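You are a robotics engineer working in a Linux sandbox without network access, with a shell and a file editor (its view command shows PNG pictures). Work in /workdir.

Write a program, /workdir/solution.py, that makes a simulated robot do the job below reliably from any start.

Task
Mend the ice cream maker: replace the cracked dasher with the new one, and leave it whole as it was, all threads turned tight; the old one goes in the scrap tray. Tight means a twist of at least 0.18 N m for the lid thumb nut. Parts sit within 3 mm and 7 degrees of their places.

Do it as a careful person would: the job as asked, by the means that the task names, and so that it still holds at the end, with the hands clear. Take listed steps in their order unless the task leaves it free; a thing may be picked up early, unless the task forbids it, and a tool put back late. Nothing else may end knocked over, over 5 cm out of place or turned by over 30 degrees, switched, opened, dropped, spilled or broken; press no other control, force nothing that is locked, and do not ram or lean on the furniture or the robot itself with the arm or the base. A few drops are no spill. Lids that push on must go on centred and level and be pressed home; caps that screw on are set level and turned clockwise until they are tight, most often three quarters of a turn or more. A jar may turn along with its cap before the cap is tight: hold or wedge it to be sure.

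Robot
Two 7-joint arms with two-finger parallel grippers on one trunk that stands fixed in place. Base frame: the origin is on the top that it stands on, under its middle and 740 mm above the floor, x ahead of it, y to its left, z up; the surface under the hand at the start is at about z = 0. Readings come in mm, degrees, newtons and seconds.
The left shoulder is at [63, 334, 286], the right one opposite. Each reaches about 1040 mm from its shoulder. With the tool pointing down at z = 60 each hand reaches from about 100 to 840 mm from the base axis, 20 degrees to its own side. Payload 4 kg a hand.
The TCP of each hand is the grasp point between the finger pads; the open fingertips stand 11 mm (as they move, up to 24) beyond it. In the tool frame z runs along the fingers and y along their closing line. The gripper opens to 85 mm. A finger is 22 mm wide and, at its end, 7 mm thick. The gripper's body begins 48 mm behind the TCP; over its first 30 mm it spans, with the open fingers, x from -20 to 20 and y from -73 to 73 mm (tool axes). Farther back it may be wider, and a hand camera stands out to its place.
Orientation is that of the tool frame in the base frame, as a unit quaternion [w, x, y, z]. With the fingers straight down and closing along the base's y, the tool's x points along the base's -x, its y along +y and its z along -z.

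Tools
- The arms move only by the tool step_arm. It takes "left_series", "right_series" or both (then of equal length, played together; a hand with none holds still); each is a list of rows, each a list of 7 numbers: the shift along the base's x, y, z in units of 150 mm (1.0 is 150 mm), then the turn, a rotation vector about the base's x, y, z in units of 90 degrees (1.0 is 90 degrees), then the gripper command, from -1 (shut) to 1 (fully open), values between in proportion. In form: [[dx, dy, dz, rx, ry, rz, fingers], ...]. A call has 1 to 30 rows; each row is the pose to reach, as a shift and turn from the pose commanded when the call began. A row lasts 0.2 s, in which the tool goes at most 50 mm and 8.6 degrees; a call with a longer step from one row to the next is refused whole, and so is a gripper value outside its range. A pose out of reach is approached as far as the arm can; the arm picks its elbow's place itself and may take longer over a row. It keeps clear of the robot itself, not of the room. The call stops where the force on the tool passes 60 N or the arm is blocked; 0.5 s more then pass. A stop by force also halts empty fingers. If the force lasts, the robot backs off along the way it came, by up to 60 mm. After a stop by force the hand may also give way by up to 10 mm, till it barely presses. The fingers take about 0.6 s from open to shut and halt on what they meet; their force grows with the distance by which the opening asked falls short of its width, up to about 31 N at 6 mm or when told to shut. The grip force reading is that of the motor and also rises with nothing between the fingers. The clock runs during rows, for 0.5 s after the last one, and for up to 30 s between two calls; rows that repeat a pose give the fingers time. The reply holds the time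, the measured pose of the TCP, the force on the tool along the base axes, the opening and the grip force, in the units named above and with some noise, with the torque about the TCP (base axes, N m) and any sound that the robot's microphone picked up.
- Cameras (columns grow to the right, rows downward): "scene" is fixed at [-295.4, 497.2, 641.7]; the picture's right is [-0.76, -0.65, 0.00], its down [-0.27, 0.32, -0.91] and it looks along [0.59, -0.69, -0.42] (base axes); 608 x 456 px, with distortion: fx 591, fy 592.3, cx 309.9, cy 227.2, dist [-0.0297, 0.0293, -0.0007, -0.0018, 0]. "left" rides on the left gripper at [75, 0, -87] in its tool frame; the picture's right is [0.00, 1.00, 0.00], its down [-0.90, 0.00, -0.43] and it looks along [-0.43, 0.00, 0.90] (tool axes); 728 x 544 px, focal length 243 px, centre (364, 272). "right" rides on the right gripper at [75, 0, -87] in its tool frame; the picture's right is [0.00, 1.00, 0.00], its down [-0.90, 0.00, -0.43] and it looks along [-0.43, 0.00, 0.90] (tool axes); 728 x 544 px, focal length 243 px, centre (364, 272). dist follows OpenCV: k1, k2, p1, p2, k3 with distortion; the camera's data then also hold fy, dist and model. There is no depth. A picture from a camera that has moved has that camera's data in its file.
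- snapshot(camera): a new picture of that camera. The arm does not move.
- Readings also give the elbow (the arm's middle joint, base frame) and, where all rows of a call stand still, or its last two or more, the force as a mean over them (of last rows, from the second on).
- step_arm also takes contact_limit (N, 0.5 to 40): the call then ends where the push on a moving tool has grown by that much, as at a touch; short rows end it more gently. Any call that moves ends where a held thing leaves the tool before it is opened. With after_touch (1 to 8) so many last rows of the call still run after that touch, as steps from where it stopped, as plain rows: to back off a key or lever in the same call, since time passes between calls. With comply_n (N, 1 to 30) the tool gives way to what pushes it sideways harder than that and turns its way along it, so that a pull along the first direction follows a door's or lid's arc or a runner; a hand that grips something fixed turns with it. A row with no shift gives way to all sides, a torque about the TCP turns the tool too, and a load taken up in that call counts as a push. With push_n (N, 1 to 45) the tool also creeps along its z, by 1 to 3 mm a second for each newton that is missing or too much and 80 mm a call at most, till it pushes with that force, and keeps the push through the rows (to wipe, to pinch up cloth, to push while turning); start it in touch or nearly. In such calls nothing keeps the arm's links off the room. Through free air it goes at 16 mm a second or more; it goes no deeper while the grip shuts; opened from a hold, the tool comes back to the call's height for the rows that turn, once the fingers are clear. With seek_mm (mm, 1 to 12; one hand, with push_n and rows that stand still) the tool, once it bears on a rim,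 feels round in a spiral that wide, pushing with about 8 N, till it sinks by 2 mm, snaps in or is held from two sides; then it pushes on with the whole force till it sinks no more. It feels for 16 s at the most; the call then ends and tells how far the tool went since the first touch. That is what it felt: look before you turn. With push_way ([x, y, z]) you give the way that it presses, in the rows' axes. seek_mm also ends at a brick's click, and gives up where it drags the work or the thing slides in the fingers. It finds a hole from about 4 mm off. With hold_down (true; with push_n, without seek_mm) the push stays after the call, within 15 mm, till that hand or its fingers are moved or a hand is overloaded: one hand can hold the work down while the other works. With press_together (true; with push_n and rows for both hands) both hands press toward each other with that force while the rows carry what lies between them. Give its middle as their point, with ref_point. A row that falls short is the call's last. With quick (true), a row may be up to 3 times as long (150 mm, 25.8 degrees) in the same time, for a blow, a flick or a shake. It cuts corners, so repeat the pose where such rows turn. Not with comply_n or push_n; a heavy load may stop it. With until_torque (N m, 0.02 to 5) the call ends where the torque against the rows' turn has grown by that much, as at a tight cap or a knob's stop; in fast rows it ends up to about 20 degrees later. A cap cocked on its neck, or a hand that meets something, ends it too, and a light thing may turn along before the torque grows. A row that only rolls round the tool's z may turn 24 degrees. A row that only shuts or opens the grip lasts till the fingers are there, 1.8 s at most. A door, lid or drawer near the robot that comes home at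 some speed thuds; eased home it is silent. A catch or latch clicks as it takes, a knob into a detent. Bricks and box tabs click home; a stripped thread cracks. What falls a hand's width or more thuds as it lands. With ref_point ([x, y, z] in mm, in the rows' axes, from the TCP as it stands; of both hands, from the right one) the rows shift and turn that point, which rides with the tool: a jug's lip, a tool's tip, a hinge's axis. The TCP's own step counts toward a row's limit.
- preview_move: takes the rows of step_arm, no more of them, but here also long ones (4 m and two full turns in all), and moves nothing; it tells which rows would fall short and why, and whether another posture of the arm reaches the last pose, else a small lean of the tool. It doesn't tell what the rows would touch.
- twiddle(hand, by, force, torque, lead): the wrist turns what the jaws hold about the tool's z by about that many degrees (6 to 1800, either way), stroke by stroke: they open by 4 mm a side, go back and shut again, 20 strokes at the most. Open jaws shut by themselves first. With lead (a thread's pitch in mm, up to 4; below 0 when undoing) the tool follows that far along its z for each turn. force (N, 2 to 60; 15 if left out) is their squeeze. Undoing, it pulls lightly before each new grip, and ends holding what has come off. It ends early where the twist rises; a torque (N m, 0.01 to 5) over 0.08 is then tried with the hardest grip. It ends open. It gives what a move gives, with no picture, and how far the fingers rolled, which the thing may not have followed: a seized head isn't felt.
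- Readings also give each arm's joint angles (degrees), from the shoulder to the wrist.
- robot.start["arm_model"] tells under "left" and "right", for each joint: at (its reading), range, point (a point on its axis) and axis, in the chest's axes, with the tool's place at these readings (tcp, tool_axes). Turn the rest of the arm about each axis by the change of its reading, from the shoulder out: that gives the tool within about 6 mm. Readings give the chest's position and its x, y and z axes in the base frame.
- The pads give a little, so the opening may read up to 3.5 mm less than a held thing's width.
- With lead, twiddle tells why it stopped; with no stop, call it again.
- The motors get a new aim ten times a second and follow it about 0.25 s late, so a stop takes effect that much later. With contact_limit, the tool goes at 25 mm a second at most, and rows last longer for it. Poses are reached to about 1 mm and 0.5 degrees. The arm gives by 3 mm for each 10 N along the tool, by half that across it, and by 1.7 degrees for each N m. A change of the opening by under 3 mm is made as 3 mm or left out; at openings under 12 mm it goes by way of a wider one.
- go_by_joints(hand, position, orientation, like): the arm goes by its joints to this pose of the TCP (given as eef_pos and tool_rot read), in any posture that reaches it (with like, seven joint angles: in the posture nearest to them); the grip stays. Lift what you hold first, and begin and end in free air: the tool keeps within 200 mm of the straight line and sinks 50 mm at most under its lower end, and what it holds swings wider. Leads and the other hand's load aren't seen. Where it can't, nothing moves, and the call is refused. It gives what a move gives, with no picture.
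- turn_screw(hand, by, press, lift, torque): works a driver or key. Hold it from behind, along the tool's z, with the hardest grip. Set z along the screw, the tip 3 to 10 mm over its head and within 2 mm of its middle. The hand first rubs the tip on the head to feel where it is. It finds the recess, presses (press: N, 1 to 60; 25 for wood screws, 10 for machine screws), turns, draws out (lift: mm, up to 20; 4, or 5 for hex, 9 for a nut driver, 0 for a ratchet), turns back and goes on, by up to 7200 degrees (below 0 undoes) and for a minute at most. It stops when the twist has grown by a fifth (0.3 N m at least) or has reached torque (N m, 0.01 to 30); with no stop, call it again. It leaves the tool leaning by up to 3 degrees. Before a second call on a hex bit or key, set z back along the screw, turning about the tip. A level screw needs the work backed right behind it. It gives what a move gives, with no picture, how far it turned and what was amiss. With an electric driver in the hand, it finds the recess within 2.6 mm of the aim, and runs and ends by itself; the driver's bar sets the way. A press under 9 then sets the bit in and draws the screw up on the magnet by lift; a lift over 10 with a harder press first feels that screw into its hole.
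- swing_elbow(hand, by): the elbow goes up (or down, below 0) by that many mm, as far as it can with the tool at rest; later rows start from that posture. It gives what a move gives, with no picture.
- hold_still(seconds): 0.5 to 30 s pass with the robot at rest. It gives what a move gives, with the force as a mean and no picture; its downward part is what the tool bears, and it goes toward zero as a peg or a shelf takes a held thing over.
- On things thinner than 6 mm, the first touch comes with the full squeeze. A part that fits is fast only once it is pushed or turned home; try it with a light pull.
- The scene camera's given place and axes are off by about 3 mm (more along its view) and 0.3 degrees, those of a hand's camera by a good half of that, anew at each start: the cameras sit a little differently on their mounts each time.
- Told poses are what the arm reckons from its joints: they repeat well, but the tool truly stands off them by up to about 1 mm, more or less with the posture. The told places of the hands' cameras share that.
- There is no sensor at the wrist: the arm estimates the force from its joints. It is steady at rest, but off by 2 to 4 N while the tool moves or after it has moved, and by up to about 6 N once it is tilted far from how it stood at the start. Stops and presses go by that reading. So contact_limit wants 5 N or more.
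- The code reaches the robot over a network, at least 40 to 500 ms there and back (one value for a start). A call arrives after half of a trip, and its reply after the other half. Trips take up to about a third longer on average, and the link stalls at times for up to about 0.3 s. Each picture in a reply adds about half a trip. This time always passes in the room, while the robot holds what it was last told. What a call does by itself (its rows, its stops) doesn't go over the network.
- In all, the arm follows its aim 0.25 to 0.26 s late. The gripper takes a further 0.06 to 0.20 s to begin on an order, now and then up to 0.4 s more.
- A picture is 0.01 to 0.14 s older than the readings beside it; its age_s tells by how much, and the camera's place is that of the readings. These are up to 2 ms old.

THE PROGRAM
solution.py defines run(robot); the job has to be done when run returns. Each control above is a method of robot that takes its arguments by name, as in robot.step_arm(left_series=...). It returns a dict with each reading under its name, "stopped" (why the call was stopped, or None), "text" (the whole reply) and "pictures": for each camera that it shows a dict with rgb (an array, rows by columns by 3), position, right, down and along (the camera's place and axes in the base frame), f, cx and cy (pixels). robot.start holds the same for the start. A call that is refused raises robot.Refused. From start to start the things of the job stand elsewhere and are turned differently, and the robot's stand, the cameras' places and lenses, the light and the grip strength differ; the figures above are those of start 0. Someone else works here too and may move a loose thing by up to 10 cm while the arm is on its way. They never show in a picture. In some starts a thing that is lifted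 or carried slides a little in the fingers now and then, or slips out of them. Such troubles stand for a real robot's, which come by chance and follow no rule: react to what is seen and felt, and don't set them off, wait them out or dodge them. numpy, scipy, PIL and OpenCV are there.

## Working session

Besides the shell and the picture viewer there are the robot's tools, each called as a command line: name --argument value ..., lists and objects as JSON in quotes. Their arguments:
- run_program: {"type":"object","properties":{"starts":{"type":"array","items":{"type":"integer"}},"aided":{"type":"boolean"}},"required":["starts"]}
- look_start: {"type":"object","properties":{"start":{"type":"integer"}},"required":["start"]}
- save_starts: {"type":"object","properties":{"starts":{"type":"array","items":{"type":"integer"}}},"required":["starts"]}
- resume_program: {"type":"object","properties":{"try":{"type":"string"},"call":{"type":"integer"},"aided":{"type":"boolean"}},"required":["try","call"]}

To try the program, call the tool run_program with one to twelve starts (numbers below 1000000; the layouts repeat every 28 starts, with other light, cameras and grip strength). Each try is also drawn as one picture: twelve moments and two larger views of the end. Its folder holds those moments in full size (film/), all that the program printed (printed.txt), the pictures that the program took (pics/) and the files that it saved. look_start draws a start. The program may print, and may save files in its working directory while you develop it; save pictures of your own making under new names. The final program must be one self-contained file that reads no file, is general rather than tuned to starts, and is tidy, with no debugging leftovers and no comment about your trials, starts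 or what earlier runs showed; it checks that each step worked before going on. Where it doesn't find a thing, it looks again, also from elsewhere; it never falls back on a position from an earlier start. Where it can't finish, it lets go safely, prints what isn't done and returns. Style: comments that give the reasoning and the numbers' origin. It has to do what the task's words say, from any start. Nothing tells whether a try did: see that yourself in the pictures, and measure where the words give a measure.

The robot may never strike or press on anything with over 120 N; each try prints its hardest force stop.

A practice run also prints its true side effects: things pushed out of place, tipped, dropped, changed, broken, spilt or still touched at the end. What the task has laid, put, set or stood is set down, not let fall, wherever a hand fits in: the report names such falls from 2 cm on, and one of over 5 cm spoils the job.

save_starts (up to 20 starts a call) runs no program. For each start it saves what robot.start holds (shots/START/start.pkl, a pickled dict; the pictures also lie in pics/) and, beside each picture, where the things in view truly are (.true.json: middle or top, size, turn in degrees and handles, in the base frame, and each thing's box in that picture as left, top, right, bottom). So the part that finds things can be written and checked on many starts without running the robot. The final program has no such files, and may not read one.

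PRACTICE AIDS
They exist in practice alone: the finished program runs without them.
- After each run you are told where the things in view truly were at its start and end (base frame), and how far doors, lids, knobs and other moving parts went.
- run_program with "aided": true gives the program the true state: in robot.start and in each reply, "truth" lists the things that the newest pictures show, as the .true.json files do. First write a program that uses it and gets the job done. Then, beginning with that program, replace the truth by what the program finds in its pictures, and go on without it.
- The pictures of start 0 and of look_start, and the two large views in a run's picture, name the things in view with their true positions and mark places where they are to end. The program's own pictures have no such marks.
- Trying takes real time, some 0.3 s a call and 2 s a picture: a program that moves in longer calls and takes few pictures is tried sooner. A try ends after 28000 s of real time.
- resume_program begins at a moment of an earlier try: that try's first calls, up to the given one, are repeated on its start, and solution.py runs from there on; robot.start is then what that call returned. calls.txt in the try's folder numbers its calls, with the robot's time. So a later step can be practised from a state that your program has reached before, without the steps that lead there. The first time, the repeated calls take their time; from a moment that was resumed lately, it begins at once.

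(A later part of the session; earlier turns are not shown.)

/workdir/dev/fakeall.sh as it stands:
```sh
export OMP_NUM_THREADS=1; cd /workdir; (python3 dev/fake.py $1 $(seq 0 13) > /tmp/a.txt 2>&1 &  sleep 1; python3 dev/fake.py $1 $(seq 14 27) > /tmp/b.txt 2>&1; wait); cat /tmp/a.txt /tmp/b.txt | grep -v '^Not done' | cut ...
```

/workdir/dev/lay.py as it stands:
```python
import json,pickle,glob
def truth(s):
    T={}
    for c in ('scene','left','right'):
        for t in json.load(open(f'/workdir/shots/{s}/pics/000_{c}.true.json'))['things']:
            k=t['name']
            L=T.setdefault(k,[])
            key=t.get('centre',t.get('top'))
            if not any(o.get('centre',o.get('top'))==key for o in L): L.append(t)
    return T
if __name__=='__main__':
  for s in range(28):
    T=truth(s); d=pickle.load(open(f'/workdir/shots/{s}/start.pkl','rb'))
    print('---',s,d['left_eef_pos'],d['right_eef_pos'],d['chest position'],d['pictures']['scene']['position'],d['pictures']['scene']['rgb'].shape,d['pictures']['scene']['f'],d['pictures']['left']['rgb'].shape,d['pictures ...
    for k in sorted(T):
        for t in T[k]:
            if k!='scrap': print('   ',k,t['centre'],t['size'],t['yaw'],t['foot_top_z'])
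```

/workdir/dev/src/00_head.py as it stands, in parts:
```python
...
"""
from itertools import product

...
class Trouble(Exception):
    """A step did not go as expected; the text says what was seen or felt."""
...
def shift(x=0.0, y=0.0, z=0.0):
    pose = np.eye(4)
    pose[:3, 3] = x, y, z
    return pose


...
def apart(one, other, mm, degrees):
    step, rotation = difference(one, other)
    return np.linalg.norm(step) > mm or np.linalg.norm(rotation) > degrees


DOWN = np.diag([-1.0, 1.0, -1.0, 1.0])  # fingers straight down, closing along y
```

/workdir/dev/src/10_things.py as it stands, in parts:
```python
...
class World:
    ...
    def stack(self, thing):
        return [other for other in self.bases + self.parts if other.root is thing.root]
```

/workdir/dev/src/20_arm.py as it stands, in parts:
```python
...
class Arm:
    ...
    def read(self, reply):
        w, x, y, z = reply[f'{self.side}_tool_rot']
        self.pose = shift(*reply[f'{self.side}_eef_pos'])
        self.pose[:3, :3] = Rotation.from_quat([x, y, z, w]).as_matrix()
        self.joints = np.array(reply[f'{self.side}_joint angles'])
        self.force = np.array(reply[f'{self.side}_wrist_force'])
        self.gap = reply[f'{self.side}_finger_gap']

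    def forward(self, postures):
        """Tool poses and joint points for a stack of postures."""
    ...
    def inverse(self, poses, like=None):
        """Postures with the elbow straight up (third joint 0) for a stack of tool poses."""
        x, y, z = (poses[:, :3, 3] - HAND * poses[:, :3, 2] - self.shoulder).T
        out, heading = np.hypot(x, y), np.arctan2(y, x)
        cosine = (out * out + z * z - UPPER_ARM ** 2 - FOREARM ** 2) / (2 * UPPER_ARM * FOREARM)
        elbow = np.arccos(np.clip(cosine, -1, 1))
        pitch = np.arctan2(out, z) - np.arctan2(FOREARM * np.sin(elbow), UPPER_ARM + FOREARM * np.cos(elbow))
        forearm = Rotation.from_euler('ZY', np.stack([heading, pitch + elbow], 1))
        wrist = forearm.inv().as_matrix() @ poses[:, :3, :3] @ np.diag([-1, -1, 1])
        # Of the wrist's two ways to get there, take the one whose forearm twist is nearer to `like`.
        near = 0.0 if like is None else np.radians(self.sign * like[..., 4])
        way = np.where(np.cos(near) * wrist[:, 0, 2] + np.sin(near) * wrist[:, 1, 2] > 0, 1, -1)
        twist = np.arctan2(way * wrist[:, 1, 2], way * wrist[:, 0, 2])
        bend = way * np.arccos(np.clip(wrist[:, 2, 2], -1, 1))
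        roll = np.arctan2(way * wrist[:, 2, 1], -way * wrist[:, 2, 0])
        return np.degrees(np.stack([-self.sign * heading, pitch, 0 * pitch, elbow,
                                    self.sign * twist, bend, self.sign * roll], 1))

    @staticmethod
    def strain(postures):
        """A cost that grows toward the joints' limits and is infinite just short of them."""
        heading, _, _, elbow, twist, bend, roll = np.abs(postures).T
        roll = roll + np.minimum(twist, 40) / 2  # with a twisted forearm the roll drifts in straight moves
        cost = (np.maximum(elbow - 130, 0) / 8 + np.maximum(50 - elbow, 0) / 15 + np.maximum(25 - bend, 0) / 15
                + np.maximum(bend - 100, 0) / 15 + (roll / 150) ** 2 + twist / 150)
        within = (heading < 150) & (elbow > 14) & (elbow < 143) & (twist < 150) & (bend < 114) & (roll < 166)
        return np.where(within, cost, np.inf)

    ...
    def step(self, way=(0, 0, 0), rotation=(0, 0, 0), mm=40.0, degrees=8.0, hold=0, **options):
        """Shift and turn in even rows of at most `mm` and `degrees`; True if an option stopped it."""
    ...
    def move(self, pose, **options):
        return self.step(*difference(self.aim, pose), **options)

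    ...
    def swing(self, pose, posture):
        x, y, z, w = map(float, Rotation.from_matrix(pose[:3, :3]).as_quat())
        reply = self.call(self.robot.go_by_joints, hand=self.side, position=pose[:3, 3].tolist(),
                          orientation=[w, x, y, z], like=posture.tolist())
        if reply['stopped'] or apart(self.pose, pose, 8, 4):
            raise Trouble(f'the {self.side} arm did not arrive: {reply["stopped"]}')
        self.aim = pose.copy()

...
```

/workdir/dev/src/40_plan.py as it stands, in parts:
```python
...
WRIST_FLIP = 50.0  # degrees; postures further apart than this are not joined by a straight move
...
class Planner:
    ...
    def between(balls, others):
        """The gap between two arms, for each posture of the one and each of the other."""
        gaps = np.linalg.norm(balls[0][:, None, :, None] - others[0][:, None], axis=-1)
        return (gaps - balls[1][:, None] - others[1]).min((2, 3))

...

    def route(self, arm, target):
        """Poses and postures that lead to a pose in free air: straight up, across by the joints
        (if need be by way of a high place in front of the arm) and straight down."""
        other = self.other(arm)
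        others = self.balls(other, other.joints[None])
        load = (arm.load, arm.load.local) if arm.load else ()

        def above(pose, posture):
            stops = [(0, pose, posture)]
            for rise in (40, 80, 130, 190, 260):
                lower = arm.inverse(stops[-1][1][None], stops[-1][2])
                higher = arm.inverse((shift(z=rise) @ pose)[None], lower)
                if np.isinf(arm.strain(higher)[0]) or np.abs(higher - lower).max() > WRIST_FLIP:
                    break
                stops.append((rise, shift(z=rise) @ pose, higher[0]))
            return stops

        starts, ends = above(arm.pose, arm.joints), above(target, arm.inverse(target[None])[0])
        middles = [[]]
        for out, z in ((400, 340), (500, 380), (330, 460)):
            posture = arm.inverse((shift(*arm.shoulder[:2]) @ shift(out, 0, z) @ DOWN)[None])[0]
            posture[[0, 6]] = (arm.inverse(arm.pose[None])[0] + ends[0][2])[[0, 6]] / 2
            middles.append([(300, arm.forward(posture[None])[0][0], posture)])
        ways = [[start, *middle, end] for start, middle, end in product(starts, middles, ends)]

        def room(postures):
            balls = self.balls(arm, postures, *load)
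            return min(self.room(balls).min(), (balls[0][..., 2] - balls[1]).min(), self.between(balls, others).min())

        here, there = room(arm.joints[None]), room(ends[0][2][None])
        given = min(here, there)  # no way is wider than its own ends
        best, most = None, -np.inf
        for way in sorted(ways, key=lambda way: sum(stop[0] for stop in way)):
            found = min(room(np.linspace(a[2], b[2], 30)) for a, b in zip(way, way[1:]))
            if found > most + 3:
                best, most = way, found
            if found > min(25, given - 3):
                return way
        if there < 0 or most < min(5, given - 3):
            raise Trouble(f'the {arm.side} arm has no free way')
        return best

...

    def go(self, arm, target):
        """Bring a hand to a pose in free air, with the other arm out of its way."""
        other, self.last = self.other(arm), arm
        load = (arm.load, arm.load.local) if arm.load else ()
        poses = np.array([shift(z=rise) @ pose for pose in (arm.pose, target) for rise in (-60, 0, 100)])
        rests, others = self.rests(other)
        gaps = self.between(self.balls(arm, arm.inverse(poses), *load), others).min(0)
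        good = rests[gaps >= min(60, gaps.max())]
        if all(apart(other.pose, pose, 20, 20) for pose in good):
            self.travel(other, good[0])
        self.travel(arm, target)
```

View /workdir/start0/pics/000_scene.png

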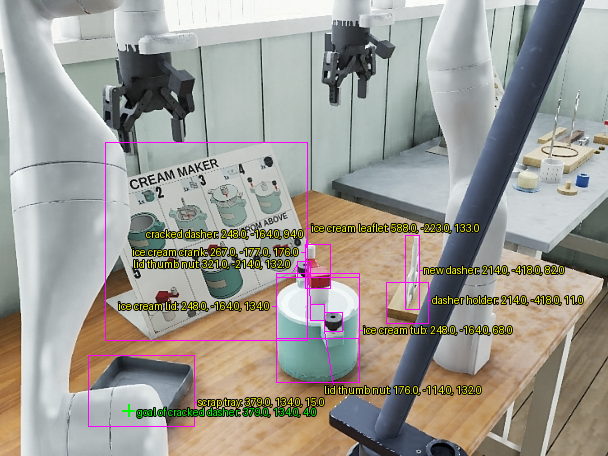

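```bash
cd /workdir && export OMP_NUM_THREADS=1; time python3 dev/fake.py 11 17 22 | cut -c1-260; cat dev/plotlay.py; cat runs/016_start31/log.txt | cut -c1-200 | tail -40
```

```text
Not done: lay the cracked dasher in the scrap tray; put in the new dasher; put on the lid; screw the first thumb nut tight; screw the second thumb nut tight; put on the crank.
11 sim 214 cpu 3 R0 R0 R0 R0 
    FAIL lay the cracked dasher in the scrap tray: neither hand can take the cracked dasher and bring it to its place [(array([ 369., -401.]), -73), (array([ 106., -487.]), -106), (array([ 337., -142.]), 98), (array([ 631., -186.]), -92)] []
Not done: lay the cracked dasher in the scrap tray; put in the new dasher; put on the lid; screw the first thumb nut tight; screw the second thumb nut tight; put on the crank.
17 sim 228 cpu 6 R0 R0 R0 R0 R40 
      from q[ 11.  24.   0.  94. -20.  97. -29.] p[ 318. -170.  286.] other 386 (at [360. 330. 400.]) room 34{} 
      to q[ 33.  39.   0. 114.  70. -24. -40.] p[475.  79.  95.] other 251 (at [360. 330. 400.]) room 29{} 
    FAIL lay the cracked dasher in the scrap tray: the right arm has no free way [(array([ 312., -168.]), -112), (array([ 399., -411.]), -88), (array([495., 130.]), -87), (array([ 590., -267.]), -80)] []
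Not done: lay the cracked dasher in the scrap tray; put in the new dasher; put on the lid; screw the first thumb nut tight; screw the second thumb nut tight; put on the crank.
22 sim 250 cpu 6 R0 L0 L0 L0 R40 
      from q[ 16.   7.   0. 118. -31.  83. -41.] p[ 198. -125.  286.] other 355 (at [250. 330. 400.]) room 34{} 
      to q[ 37.  36.   0. 124.  80. -33. -31.] p[339.  87.  96.] other 237 (at [250. 330. 400.]) room 30{} 
    FAIL lay the cracked dasher in the scrap tray: the right arm has no free way [(array([ 193., -121.]), -126), (array([ 205., -397.]), -125), (array([338., 141.]), -100), (array([ 476., -254.]), -92)] []
import sys; sys.path.insert(0,'dev')
from lay import *
import numpy as np, cv2
k=0.24; W,H=270,250
M=np.full((4*H,7*W,3),255,np.uint8)
col={'ice cream tub':(0,160,0),'scrap tray':(80,80,80),'dasher holder':(0,120,255),'ice cream leaflet':(255,0,0),'lid thumb nut':(0,0,0),'ice cream crank':(0,0,255)}
for s in range(28):
    T=truth(s); d=pickle.load(open(f'shots/{s}/start.pkl','rb'))
    ox,oy=(s%7)*W+W//2-20,(s//7)*H+H-10
    f=lambda p:(int(ox-p[1]*k),int(oy-p[0]*k))
    for n,c in col.items():
        for t in T.get(n,[]):
            a=np.radians(t['yaw']); R=np.array([[np.cos(a),-np.sin(a)],[np.sin(a),np.cos(a)]])
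            P=[f(np.array(t['centre'][:2])+R@(np.array(t['size'][:2])/2*q)) for q in([1,1],[1,-1],[-1,-1],[-1,1])]
            cv2.polylines(M,[np.array(P)],True,c,1)
    for y in(330,-330): cv2.circle(M,f((60,y)),int(46*k),(0,0,0),-1)
    for h in('left','right'): cv2.drawMarker(M,f(d[h+'_eef_pos']),(200,0,200),0,8)
    cv2.putText(M,str(s),(ox-W//2+25,oy-H+25),0,.5,(0,0,0)); cv2.rectangle(M,((s%7)*W,(s//7)*H),((s%7+1)*W,(s//7+1)*H),(200,200,200))
    g=lambda n:[(t['centre'][:2],t['yaw']) for t in T.get(n,[])]
    print(s,*[' '.join('%d,%d,%d'%(*c,y) for c,y in g(n)).ljust(15) for n in('ice cream tub','dasher holder','scrap tray','ice cream leaflet')],[n for n in T if n not in col and n not in('scrap','new dasher','cracked dasher','ice cream lid')])
cv2.imwrite('dev/m1.png',M)
!!!! TROUBLE the scrap tray is not where it was
132 288.7 r feel<back_off<attempt [299.4  49.  236.9] [   0.1   30.9 -110.9] f [-1.7  0.6 -0.6] tz -0.22 gap 10.1 q [ -4  19 -69 121  32  24 -16]
133 292.3 r feel<back_off<attempt [299.7  48.3 310.6] [   0.1   30.9 -110.9] f [-0.4  1.6 -1.5] tz -0.23 gap 10.1 q [-21  17 -88 112  22  38  -7]
134 296.9 r swing<travel<go [299.3  48.7  96.6] [  -0.    30.9 -111.1] f [-0.3  0.8  0.8] tz -0.07 gap 10.1 q [ 51  27  -1 134  38 -14 -22]
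135 LOOK look012.png right look<bring<set_down
   truth - believed cracked dasher [-26.9 -69.9 -64. ] [-75.7  29.1   0.1] tilt 81
   not in truth scrap tray
!!!! TROUBLE the scrap tray is not where it was
136 303.4 r feel<back_off<attempt [299.7  48.6 236.9] [   0.    31.1 -111.2] f [-0.6  1.3 -0.2] tz -0.31 gap 10.1 q [ -4  18 -68 121  30  23 -14]
137 307.0 r feel<back_off<attempt [299.5  48.4 310.5] [  -0.    30.9 -111.1] f [-0.7  0.4  0. ] tz -0.15 gap 10.1 q [-21  16 -87 112  21  37  -6]
138 311.6 r swing<travel<go [299.2  48.5  96.6] [   0.    30.8 -111.1] f [0.3 0.4 1.6] tz -0.07 gap 10.1 q [ 52  27   0 134  39 -14 -23]
139 LOOK look013.png right look<bring<set_down
   truth - believed cracked dasher [-26.8 -69.6 -64.6] [-75.5  29.1   0.1] tilt 81
   not in truth scrap tray
!!!! TROUBLE the scrap tray is not where it was
140 318.1 r feel<back_off<attempt [299.4  48.2 237.3] [   0.1   30.9 -111.1] f [ 0.3 -0.5  0.7] tz -0.01 gap 10.1 q [ -4  19 -69 121  32  24 -16]
141 321.8 r feel<back_off<attempt [299.4  48.5 310.5] [  -0.    30.9 -111.1] f [ 0.7 -1.  -0.5] tz -0.11 gap 10.1 q [-21  17 -88 112  22  38  -7]
142 326.5 r swing<travel<go [299.6  49.1  96.6] [  -0.1   30.8 -111.1] f [-1.3 -2.3  1.7] tz -0.13 gap 10.1 q [ 51  27  -1 134  38 -14 -22]
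143 LOOK look014.png right look<bring<set_down
   truth - believed cracked dasher [-26.9 -70.3 -63.7] [-75.6  29.    0.1] tilt 81
   not in truth scrap tray
!!!! TROUBLE the scrap tray is not where it was
144 333.0 r feel<back_off<attempt [299.1  48.5 236.8] [  -0.    30.9 -111.1] f [-1.6  0.6 -1. ] tz -0.22 gap 10.1 q [ -4  18 -68 121  30  23 -14]
145 336.6 r feel<back_off<attempt [299.5  48.4 310.3] [   0.   31. -111.] f [ 0.2 -1.1 -0.2] tz -0.1 gap 10.1 q [-21  16 -87 112  20  37  -5]
146 341.2 r swing<travel<go [298.8  49.1  96.4] [   0.1   30.8 -110.8] f [-1.  -0.4  1.1] tz -0.14 gap 10.1 q [ 51  27  -1 134  38 -14 -22]
147 LOOK look015.png right look<bring<set_down
   truth - believed cracked dasher [-26.9 -70.4 -64.4] [-75.6  28.9  -0.1] tilt 81
   not in truth scrap tray
!!!! TROUBLE the scrap tray is not where it was
148 347.7 r feel<back_off<attempt [300.3  48.7 237.1] [   0.2   30.9 -110.8] f [-1.2 -0.3  0.4] tz -0.21 gap 10.1 q [ -4  19 -69 121  31  24 -15]
149 351.3 r feel<back_off<attempt [299.4  48.6 310.3] [   0.    30.9 -110.8] f [-0.7  0.6  0.9] tz -0.18 gap 10.1 q [-21  18 -88 112  23  38  -8]
150 355.9 r swing<travel<go [299.4  49.   96.7] [   0.1   30.8 -111.3] f [-0.4  0.   1.9] tz -0.05 gap 10.1 q [ 51  27  -1 134  38 -14 -22]
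151 LOOK look016.png right look<bring<set_down
   truth - believed cracked dasher [-27.5 -69.9 -64.8] [-75.5  29.3   0.2] tilt 81
   not in truth scrap tray
!!!! TROUBLE the scrap tray is not where it was
==== withdraw the hands call 151
152 362.4 r feel<back_off<step2 [299.4  48.4 237.4] [   0.    30.9 -111.3] f [-1.2  0.4  1. ] tz -0.08 gap 10.1 q [ -4  18 -68 121  30  23 -14]
153 366.0 r feel<back_off<step2 [300.   48.6 310.3] [   0.1   30.9 -111.2] f [-0.4 -0.3  0.4] tz -0.12 gap 10.1 q [-21  16 -86 112  20  37  -6]
cpu 6.260446768
real	0m17.417s
user	0m17.181s
sys	0m0.172s
```

```bash
cd /workdir && python3 - <<'E'
import re
p='dev/src/20_arm.py'; s=open(p).read()
a=s.index("        # Of the wrist's two ways"); b=s.index("    @staticmethod\n    def strain")
s=s[:a]+'''        # Of the wrist's two ways to get there, take the one nearer to `like`, or else the easier one.
        ways = []
        for way in (1, -1):
            twist = np.arctan2(way * wrist[:, 1, 2], way * wrist[:, 0, 2])
            bend = way * np.arccos(np.clip(wrist[:, 2, 2], -1, 1))
            roll = np.arctan2(way * wrist[:, 2, 1], -way * wrist[:, 2, 0])
            ways.append(np.degrees(np.stack([-self.sign * heading, pitch, 0 * pitch, elbow,
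                                             self.sign * twist, bend, self.sign * roll], 1)))
        first, second = (self.strain(way) if like is None else np.abs(way - like)[:, 4] for way in ways)
        return np.where((first <= second)[:, None], *ways)

'''+s[b:]
open(p,'w').write(s)
p='dev/src/40_plan.py'; s=open(p).read()
a=s.index("    def route(self"); b=s.index("    def go(self")
s=s[:a]+'''    def route(self, arm, target):
        """The way to a pose in free air: how far to rise straight, then the postures to pass."""
        other = self.other(arm)
        others = self.balls(other, other.joints[None])
        load = (arm.load, arm.load.local) if arm.load else ()
        rises = (40, 80, 130, 190, 260)
        upright, end = arm.inverse(arm.pose[None], arm.joints)[0], arm.inverse(target[None])[0]
        starts, lower = [(0, arm.joints)], upright
        for rise in rises:
            higher = arm.inverse((shift(z=rise) @ arm.pose)[None], lower)
            if np.isinf(arm.strain(higher)[0]) or np.abs(higher - lower).max() > WRIST_FLIP:
                break
            lower = higher[0]
            starts.append((rise, lower))
        # Detours: high in front of the arm, above the target, or with the shoulder raised.
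        middles = arm.inverse(np.array([shift(*arm.shoulder[:2]) @ shift(out, 0, z) @ DOWN
                                        for out, z in ((400, 340), (500, 380), (330, 460))]))
        middles[:, [0, 6]] = (upright + end)[[0, 6]] / 2
        raised = -np.eye(7)[1]
        middles = [(300, posture) for posture in (*middles, arm.joints + 20 * raised)]
        ends = [(rise + 20, arm.inverse((shift(z=rise) @ target)[None], end)[0]) for rise in rises]
        ends += [(100 + 8 * angle, end + angle * raised) for angle in (12, 24, 36)]
        ends = [stop for stop in ends if np.isfinite(arm.strain(stop[1][None])[0])]
        ways = [[stop for stop in (*way, (0, end)) if stop] for way in product(starts, [None] + middles, [None] + ends)]

        @cache
        def room(first, last):
            balls = self.balls(arm, np.linspace(first, last, 30), *load)
            return min(self.room(balls).min(), (balls[0][..., 2] - balls[1]).min(), self.between(balls, others).min())

        here, there = (room(tuple(posture), tuple(posture)) for posture in (arm.joints, end))
        given = min(here, there)  # no way is wider than its own ends
        best, most = None, -np.inf
        for way in sorted(ways, key=lambda way: sum(stop[0] for stop in way)):
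            found = min(room(tuple(a[1]), tuple(b[1])) for a, b in zip(way, way[1:]))
            if found > most + 3:
                best, most = way, found
            if most > min(25, given - 4):
                break
        if there < 0 or most < min(5, given - 4):
            raise Trouble(f'the {arm.side} arm has no free way')
        return best[0][0], [posture for _, posture in best]

    def travel(self, arm, target):
        if apart(arm.pose, target, 25, 12):
            rise, postures = self.route(arm, target)
            if rise:
                arm.step((0, 0, rise))
            for before, posture in zip(postures, postures[1:]):
                # go_by_joints must keep within 200 mm of the straight line: a wide swing goes in two.
                halfway, pose = arm.forward(np.array([(before + posture) / 2, posture]))[0]
                if np.linalg.norm((halfway - (arm.pose + pose) / 2)[:3, 3]) > 140:
                    arm.swing(halfway, (before + posture) / 2)
                arm.swing(target if posture is postures[-1] else pose, posture)
        elif apart(arm.pose, target, 3, 1.5):
            arm.move(target)

'''+s[b:]
open(p,'w').write(s)
p='dev/src/00_head.py'; s=open(p).read()
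s=s.replace("from itertools","from functools import cache\nfrom itertools"); open(p,'w').write(s)
E
bash dev/fakeall.sh
```

```text
0 sim 488 cpu 8 R0 R0 R0 R0 R30 R12 R0 R0 R0 R0 []
1 sim 498 cpu 7 L0 L0 R0 R0 L30 R0 R0 L0 R0 L0 []
2 sim 490 cpu 7 R0 L0 L0 L0 R50 R12 L0 L0 L0 L0 []
3 sim 489 cpu 7 R0 R0 L0 R0 R50 R12 R0 R0 L0 R0 []
4 sim 483 cpu 6 L0 L0 L0 L0 R50 R0 R0 L0 L0 L0 []
5 sim 224 cpu 7 R0 R0 R0 R0 R50 
      from q[ 11.  30.  -0.  93. -23. 102. -26.] p[ 301. -160.  284.] other 391 (at [250. 330. 400.]) room 34{} 
      to q[ 41.  38.   0. 106. 131. -43. -58.] p[307.  92.  96.] other 208 (at [250. 330. 400.]) room 29{} 
    FAIL lay the cracked dasher in the scrap tray: the right arm has no free way [(array([ 294., -157.]), -109), (array([ 337., -387.]), -129), (array([277., 136.]), -56), (array([ 588., -165.]), -103)] []
6 sim 505 cpu 7 R0 L0 L0 L0 L50 R12 L0 L0 L0 R0 []
7 sim 227 cpu 6 L0 L0 L0 L0 L30 
      from q[39. 25. -0. 85. 21. 92. 41.] p[409. 181. 287.] other 237 (at [ 360. -330.  400.]) room 34{} 
      to q[  67.   50.    0.   99. -109.  -55.   39.] p[477. -40.  94.] other 166 (at [ 360. -330.  400.]) room 30{} 
    FAIL lay the cracked dasher in the scrap tray: the left arm has no free way [(array([409., 186.]), -174), (array([278.,  35.]), -177), (array([531., -22.]), -162), (array([ 550., -277.]), 171)] []
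8 sim 478 cpu 7 R0 R0 R0 R0 R40 R0 R0 R0 R0 R0 []
9 sim 486 cpu 8 R0 R0 R0 R0 R60 R12 R0 R0 R0 R0 []
10 sim 476 cpu 6 R0 R0 R0 R12 L60 R0 R12 R0 R0 R0 []
11 sim 482 cpu 6 R0 R0 R0 R0 R30 R12 R0 R0 R0 R0 []
12 sim 514 cpu 6 R0 L0 R0 R0 R60 R0 R0 L0 R0 R0 []
13 sim 486 cpu 7 R0 L0 R0 R0 R50 R12 R0 L0 R0 R0 []
14 sim 481 cpu 9 R0 R0 R0 R0 R40 R0 R0 R0 R0 R0 []
15 sim 516 cpu 7 R0 L0 L0 R0 R60 R0 R0 L0 L0 R0 []
16 sim 489 cpu 7 R0 R0 R0 R0 R30 R12 R0 R0 R0 R0 []
17 sim 490 cpu 7 R0 R0 R0 R0 L60 R0 R0 R0 R0 R0 []
18 sim 238 cpu 8 R0 L0 R0 R0 R30 
      from q[ -5.   8.   0. 110. -19.  86. -35.] p[ 289. -251.  287.] other 488 (at [250. 330. 400.]) room 34{} 
      to q[ 25.  51.   0.  97. 118. -61. -38.] p[385.  84.  94.] other 278 (at [250. 330. 400.]) room 30{} 
    FAIL lay the cracked dasher in the scrap tray: the right arm has no free way [(array([ 286., -247.]), -136), (array([ 370., -525.]), -67), (array([357., 132.]), -59), (array([ 607., -275.]), -109)] []
19 sim 482 cpu 8 R0 R0 R0 R0 R40 R0 R0 R0 R0 R0 []
20 sim 483 cpu 7 L0 L0 R0 L0 L50 R0 L0 L0 R0 L0 []
21 sim 475 cpu 6 L0 L0 L0 L0 L50 L0 L0 L0 L0 L0 []
22 sim 531 cpu 7 R0 L0 L0 L0 L30 R12 L0 L0 L0 R0 []
23 sim 492 cpu 8 R0 L0 L0 L0 R60 R0 L0 L0 L0 R0 []
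24 sim 521 cpu 8 R0 L0 L0 L0 L50 R0 L0 L0 L0 R0 []
25 sim 514 cpu 8 R0 R0 L0 L0 L60 R12 L0 R0 L0 R0 []
26 sim 484 cpu 7 R0 R0 R0 R0 R40 R12 R0 R0 R0 R0 []
27 sim 488 cpu 9 R0 R0 R0 R0 R30 R0 R0 R0 R0 R0 []
```

```bash
cd /workdir && python3 - <<'E'
p='dev/src/20_arm.py'; s=open(p).read()
s=s.replace("(roll / 150) ** 2 + twist / 150)","(roll / 150) ** 2 + twist / 150 + np.maximum(twist - 70, 0) / 20)")
open(p,'w').write(s)
E
bash dev/fakeall.sh
```

```text
0 sim 482 cpu 7 R0 R0 R0 R0 R40 R12 R0 R0 R0 R0 []
1 sim 498 cpu 7 L0 L0 R0 R0 L30 R0 R0 L0 R0 L0 []
2 sim 490 cpu 6 R0 L0 L0 L0 R50 R12 L0 L0 L0 L0 []
3 sim 489 cpu 7 R0 R0 L0 R0 R50 R12 R0 R0 L0 R0 []
4 sim 480 cpu 6 L0 L0 L0 L0 R50 R0 R0 L0 L0 L0 []
5 sim 482 cpu 8 R0 R0 R0 R0 R50 R0 R0 R0 R0 R0 []
6 sim 505 cpu 7 R0 L0 L0 L0 R60 R12 L0 L0 L0 R0 []
7 sim 483 cpu 7 L0 L0 L0 L0 L60 L0 L0 L0 L0 L0 []
8 sim 478 cpu 6 R0 R0 R0 R0 R40 R0 R0 R0 R0 R0 []
9 sim 486 cpu 7 R0 R0 R0 R0 R60 R12 R0 R0 R0 R0 []
10 sim 473 cpu 5 R0 R0 R0 R12 L50 R0 R12 R0 R0 R0 []
11 sim 482 cpu 5 R0 R0 R0 R0 R30 R12 R0 R0 R0 R0 []
12 sim 509 cpu 7 R0 L0 R0 R0 R60 R0 R0 L0 R0 R0 []
13 sim 486 cpu 8 R0 L0 R0 R0 R50 R12 R0 L0 R0 R0 []
14 sim 481 cpu 8 R0 R0 R0 R0 R40 R0 R0 R0 R0 R0 []
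15 sim 516 cpu 6 R0 L0 L0 R0 R60 R0 R0 L0 L0 R0 []
16 sim 489 cpu 7 R0 R0 R0 R0 R30 R12 R0 R0 R0 R0 []
17 sim 487 cpu 7 R0 R0 R0 R0 R40 R0 R0 R0 R0 R0 []
18 sim 509 cpu 6 R0 L0 R0 R0 R60 R0 R0 L0 R0 R0 []
19 sim 482 cpu 6 R0 R0 R0 R0 R40 R0 R0 R0 R0 R0 []
20 sim 483 cpu 7 L0 L0 R0 L0 L50 R0 L0 L0 R0 L0 []
21 sim 475 cpu 6 L0 L0 L0 L0 L50 L0 L0 L0 L0 L0 []
22 sim 526 cpu 7 R0 L0 L0 L0 R60 R12 L0 L0 L0 R0 []
23 sim 492 cpu 7 R0 L0 L0 L0 R60 R0 L0 L0 L0 R0 []
24 sim 514 cpu 7 R0 L0 L0 L0 R50 R0 L0 L0 L0 R0 []
25 sim 514 cpu 8 R0 R0 L0 L0 L60 R12 L0 R0 L0 R0 []
26 sim 479 cpu 7 R0 R0 R0 R0 R60 R12 R0 R0 R0 R0 []
27 sim 482 cpu 6 R0 R0 R0 R0 R50 R0 R0 R0 R0 R0 []
```

```bash
cd /workdir && cat dev/src/[0-9]*.py dev/log.py dev/aid.py > solution.py
```

```text
(no output)
```

run_program --starts '[1,4,7,10,11,22]' --aided true

```text
start 1: the program ran to its end; ended at 611 s after 255 calls; force stops 0; side effects: none; picture: runs/017_start1/film.png
truly, at the start (base frame, mm): ice cream tub middle [292.0, -105.0, 68.0], turned -21.0 degrees; new dasher middle [306.0, -304.0, 82.0], turned -76.0 degrees; ice cream lid middle [292.0, -105.0, 134.0], turned -21.0 degrees; ice cream crank middle [313.0, -113.0, 176.0], turned -21.0 degrees; lid thumb nut middle [210.0, -73.0, 132.0], turned -21.0 degrees; lid thumb nut middle [374.0, -136.0, 132.0], turned -21.0 degrees; cracked dasher middle [292.0, -105.0, 94.0], turned -21.0 degrees; scrap top [550.0, 187.0, 4.0], turned -52.0 degrees; ice cream leaflet middle [572.0, -176.0, 133.0], turned -99.0 degrees; dasher holder middle [306.0, -304.0, 11.0], turned -76.0 degrees; scrap tray middle [550.0, 187.0, 15.0], turned -52.0 degrees
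truly, at the end (base frame, mm): ice cream tub middle [291.0, -105.0, 68.0], turned -20.0 degrees; new dasher middle [291.0, -105.0, 94.0], turned -20.0 degrees; ice cream lid middle [291.0, -105.0, 134.0], turned -19.0 degrees; ice cream crank middle [312.0, -113.0, 176.0], turned -20.0 degrees; lid thumb nut middle [208.0, -75.0, 131.0], turned -97.0 degrees; lid thumb nut middle [374.0, -135.0, 131.0], turned -82.0 degrees; cracked dasher middle [549.0, 187.0, 9.0], turned -142.0 degrees; scrap top [550.0, 187.0, 4.0], turned -52.0 degrees; dasher holder middle [306.0, -304.0, 11.0], turned -76.0 degrees; ice cream leaflet middle [572.0, -176.0, 133.0], turned -99.0 degrees

start 4: the program ran to its end; ended at 295 s after 130 calls; force stops 0; side effects: ic worn is still touched; picture: runs/017_start4/film.png
truly, at the start (base frame, mm): ice cream tub middle [232.0, -245.0, 68.0], turned -90.0 degrees; new dasher middle [362.0, -325.0, 82.0], turned -87.0 degrees; ice cream lid middle [232.0, -245.0, 134.0], turned -90.0 degrees; ice cream crank middle [231.0, -268.0, 176.0], turned -90.0 degrees; lid thumb nut middle [232.0, -157.0, 132.0], turned -90.0 degrees; lid thumb nut middle [231.0, -333.0, 132.0], turned -90.0 degrees; cracked dasher middle [232.0, -245.0, 94.0], turned -90.0 degrees; scrap top [253.0, 105.0, 4.0], turned -94.0 degrees; ice cream leaflet middle [599.0, -292.0, 133.0], turned -92.0 degrees; dasher holder middle [362.0, -325.0, 11.0], turned -87.0 degrees
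truly, at the end (base frame, mm): ice cream tub middle [231.0, -245.0, 68.0], turned -90.0 degrees; new dasher middle [362.0, -325.0, 82.0], turned -87.0 degrees; ice cream lid middle [520.0, 121.0, 19.0], turned -90.0 degrees; ice cream crank middle [386.0, -137.0, 23.0], turned -45.0 degrees; lid thumb nut middle [159.0, -61.0, 11.0], turned -178.0 degrees; lid thumb nut middle [430.0, -29.0, 11.0], turned -100.0 degrees; cracked dasher middle [253.0, 106.0, 341.0], turned -4.0 degrees; scrap top [253.0, 105.0, 4.0], turned -94.0 degrees; scrap tray middle [253.0, 105.0, 15.0], turned -94.0 degrees
Trying to lay the cracked dasher in the scrap tray: the right arm refused a move: it found no way there; nothing moved.
Trying to lay the cracked dasher in the scrap tray: the right arm refused a move: it found no way there; nothing moved.
Trying to lay the cracked dasher in the scrap tray: the right arm refused a move: it found no way there; nothing moved.
Trying to lay the cracked dasher in the scrap tray: the right arm refused a move: it found no way there; nothing moved.
Trying to lay the cracked dasher in the scrap tray: the right arm refused a move: it found no way there; nothing moved.
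Trying to lay the cracked dasher in the scrap tray: the right arm refused a move: it found no way there; nothing moved.
Not done: lay the cracked dasher in the scrap tray; put in the new dasher; put on the lid; screw the first thumb nut tight; screw the second thumb nut tight; put on the crank.

start 7: the program ran to its end; ended at 612 s after 248 calls; force stops 0; side effects: none; picture: runs/017_start7/film.png
truly, at the start (base frame, mm): ice cream tub middle [409.0, 186.0, 68.0], turned -174.0 degrees; new dasher middle [278.0, 35.0, 82.0], turned -177.0 degrees; ice cream lid middle [409.0, 186.0, 134.0], turned -174.0 degrees; ice cream crank middle [386.0, 184.0, 176.0], turned -174.0 degrees; lid thumb nut middle [497.0, 195.0, 132.0], turned -174.0 degrees; lid thumb nut middle [321.0, 177.0, 132.0], turned -174.0 degrees; cracked dasher middle [409.0, 186.0, 94.0], turned -174.0 degrees; scrap top [531.0, -22.0, 4.0], turned -162.0 degrees; dasher holder middle [278.0, 35.0, 11.0], turned -177.0 degrees; scrap tray middle [531.0, -22.0, 15.0], turned -162.0 degrees; ice cream leaflet middle [550.0, -277.0, 133.0], turned 171.0 degrees
truly, at the end (base frame, mm): ice cream tub middle [409.0, 186.0, 68.0], turned -174.0 degrees; new dasher middle [409.0, 186.0, 94.0], turned -173.0 degrees; ice cream lid middle [409.0, 185.0, 134.0], turned -174.0 degrees; ice cream crank middle [387.0, 184.0, 176.0], turned -174.0 degrees; lid thumb nut middle [497.0, 195.0, 132.0], turned 122.0 degrees; lid thumb nut middle [322.0, 177.0, 132.0], turned 59.0 degrees; cracked dasher middle [530.0, -22.0, 9.0], turned 107.0 degrees; scrap top [531.0, -22.0, 4.0], turned -162.0 degrees; dasher holder middle [278.0, 35.0, 11.0], turned -177.0 degrees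; scrap tray middle [531.0, -22.0, 15.0], turned -162.0 degrees; ice cream leaflet middle [550.0, -277.0, 133.0], turned 171.0 degrees

start 10: the program ran to its end; ended at 586 s after 239 calls; force stops 0; side effects: none; picture: runs/017_start10/film.png
truly, at the start (base frame, mm): ice cream tub middle [439.0, -168.0, 68.0], turned -98.0 degrees; new dasher middle [451.0, -497.0, 82.0], turned -74.0 degrees; ice cream lid middle [439.0, -168.0, 134.0], turned -98.0 degrees; ice cream crank middle [436.0, -191.0, 176.0], turned -98.0 degrees; lid thumb nut middle [451.0, -81.0, 132.0], turned -98.0 degrees; lid thumb nut middle [427.0, -256.0, 132.0], turned -98.0 degrees; cracked dasher middle [439.0, -168.0, 94.0], turned -98.0 degrees; scrap top [245.0, 71.0, 4.0], turned -66.0 degrees; ice cream leaflet middle [629.0, 43.0, 133.0], turned -43.0 degrees; scrap tray middle [245.0, 71.0, 15.0], turned -66.0 degrees
truly, at the end (base frame, mm): ice cream tub middle [439.0, -168.0, 68.0], turned -98.0 degrees; new dasher middle [439.0, -168.0, 94.0], turned -98.0 degrees; ice cream lid middle [438.0, -168.0, 134.0], turned -98.0 degrees; ice cream crank middle [436.0, -191.0, 176.0], turned -98.0 degrees; lid thumb nut middle [452.0, -81.0, 132.0], turned 175.0 degrees; lid thumb nut middle [427.0, -255.0, 132.0], turned 174.0 degrees; cracked dasher middle [245.0, 70.0, 9.0], turned -156.0 degrees; scrap top [245.0, 71.0, 4.0], turned -66.0 degrees; ice cream leaflet middle [629.0, 43.0, 133.0], turned -43.0 degrees; scrap tray middle [245.0, 71.0, 15.0], turned -66.0 degrees; dasher holder middle [451.0, -497.0, 11.0], turned -74.0 degrees

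start 11: the program ran to its end; ended at 324 s after 132 calls; force stops 0; side effects: ic worn is still touched; picture: runs/017_start11/film.png
truly, at the start (base frame, mm): ice cream tub middle [369.0, -401.0, 68.0], turned -73.0 degrees; new dasher middle [106.0, -487.0, 82.0], turned -106.0 degrees; ice cream lid middle [369.0, -401.0, 134.0], turned -73.0 degrees; ice cream crank middle [376.0, -423.0, 176.0], turned -73.0 degrees; lid thumb nut middle [344.0, -317.0, 132.0], turned -73.0 degrees; lid thumb nut middle [395.0, -486.0, 132.0], turned -73.0 degrees; cracked dasher middle [369.0, -401.0, 94.0], turned -73.0 degrees; scrap top [337.0, -142.0, 4.0], turned 98.0 degrees; ice cream leaflet middle [631.0, -186.0, 133.0], turned -92.0 degrees; scrap tray middle [337.0, -142.0, 15.0], turned 98.0 degrees; dasher holder middle [106.0, -487.0, 11.0], turned -106.0 degrees
truly, at the end (base frame, mm): ice cream tub middle [369.0, -401.0, 68.0], turned -73.0 degrees; new dasher middle [106.0, -487.0, 82.0], turned -106.0 degrees; ice cream lid middle [610.0, -690.0, 19.0], turned -90.0 degrees; ice cream crank middle [506.0, -526.0, 23.0], turned -45.0 degrees; lid thumb nut middle [460.0, -660.0, 11.0], turned -161.0 degrees; lid thumb nut middle [370.0, -600.0, 11.0], turned -116.0 degrees; cracked dasher middle [557.0, 304.0, 566.0], turned -52.0 degrees; scrap top [337.0, -142.0, 4.0], turned 98.0 degrees
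Trying to lay the cracked dasher in the scrap tray: the right arm refused a move: it found no way there; nothing moved.
Trying to lay the cracked dasher in the scrap tray: the right arm refused a move: it found no way there; nothing moved.
Trying to lay the cracked dasher in the scrap tray: the right arm refused a move: it found no way there; nothing moved.
Trying to lay the cracked dasher in the scrap tray: the right arm refused a move: it found no way there; nothing moved.
Trying to lay the cracked dasher in the scrap tray: the right arm refused a move: it found no way there; nothing moved.
Trying to lay the cracked dasher in the scrap tray: the right arm refused a move: it found no way there; nothing moved.
Not done: lay the cracked dasher in the scrap tray; put in the new dasher; put on the lid; screw the first thumb nut tight; screw the second thumb nut tight; put on the crank.

start 22: the program ran to its end; ended at 306 s after 146 calls; force stops 0; side effects: none; picture: runs/017_start22/film.png
truly, at the start (base frame, mm): ice cream tub middle [193.0, -121.0, 68.0], turned -126.0 degrees; new dasher middle [205.0, -397.0, 82.0], turned -125.0 degrees; ice cream lid middle [193.0, -121.0, 134.0], turned -126.0 degrees; ice cream crank middle [180.0, -139.0, 176.0], turned -126.0 degrees; lid thumb nut middle [245.0, -50.0, 132.0], turned -126.0 degrees; lid thumb nut middle [141.0, -191.0, 132.0], turned -126.0 degrees; cracked dasher middle [193.0, -121.0, 94.0], turned -126.0 degrees; scrap top [338.0, 141.0, 4.0], turned -100.0 degrees; ice cream leaflet middle [476.0, -254.0, 133.0], turned -92.0 degrees; scrap tray middle [338.0, 141.0, 15.0], turned -100.0 degrees; dasher holder middle [205.0, -397.0, 11.0], turned -125.0 degrees
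truly, at the end (base frame, mm): ice cream tub middle [193.0, -121.0, 68.0], turned -126.0 degrees; new dasher middle [205.0, -397.0, 82.0], turned -125.0 degrees; ice cream lid middle [580.0, 209.0, 19.0], turned -90.0 degrees; ice cream crank middle [159.0, 68.0, 23.0], turned -90.0 degrees; lid thumb nut middle [490.0, 60.0, 11.0], turned -132.0 degrees; lid thumb nut middle [279.0, -270.0, 11.0], turned -152.0 degrees; cracked dasher middle [202.0, -128.0, 94.0], turned -126.0 degrees; scrap top [338.0, 141.0, 4.0], turned -100.0 degrees; ice cream leaflet middle [476.0, -254.0, 133.0], turned -92.0 degrees; dasher holder middle [205.0, -397.0, 11.0], turned -125.0 degrees; scrap tray middle [338.0, 141.0, 15.0], turned -100.0 degrees
Trying to lay the cracked dasher in the scrap tray: the cracked dasher slipped out of the fingers.
Trying to lay the cracked dasher in the scrap tray: the right arm has no free way.
Trying to lay the cracked dasher in the scrap tray: the right arm has no free way.
Trying to lay the cracked dasher in the scrap tray: the right arm has no free way.
Trying to lay the cracked dasher in the scrap tray: the right arm has no free way.
Trying to lay the cracked dasher in the scrap tray: the right arm has no free way.
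Not done: lay the cracked dasher in the scrap tray; put in the new dasher; put on the lid; screw the first thumb nut tight; screw the second thumb nut tight; put on the crank.
```

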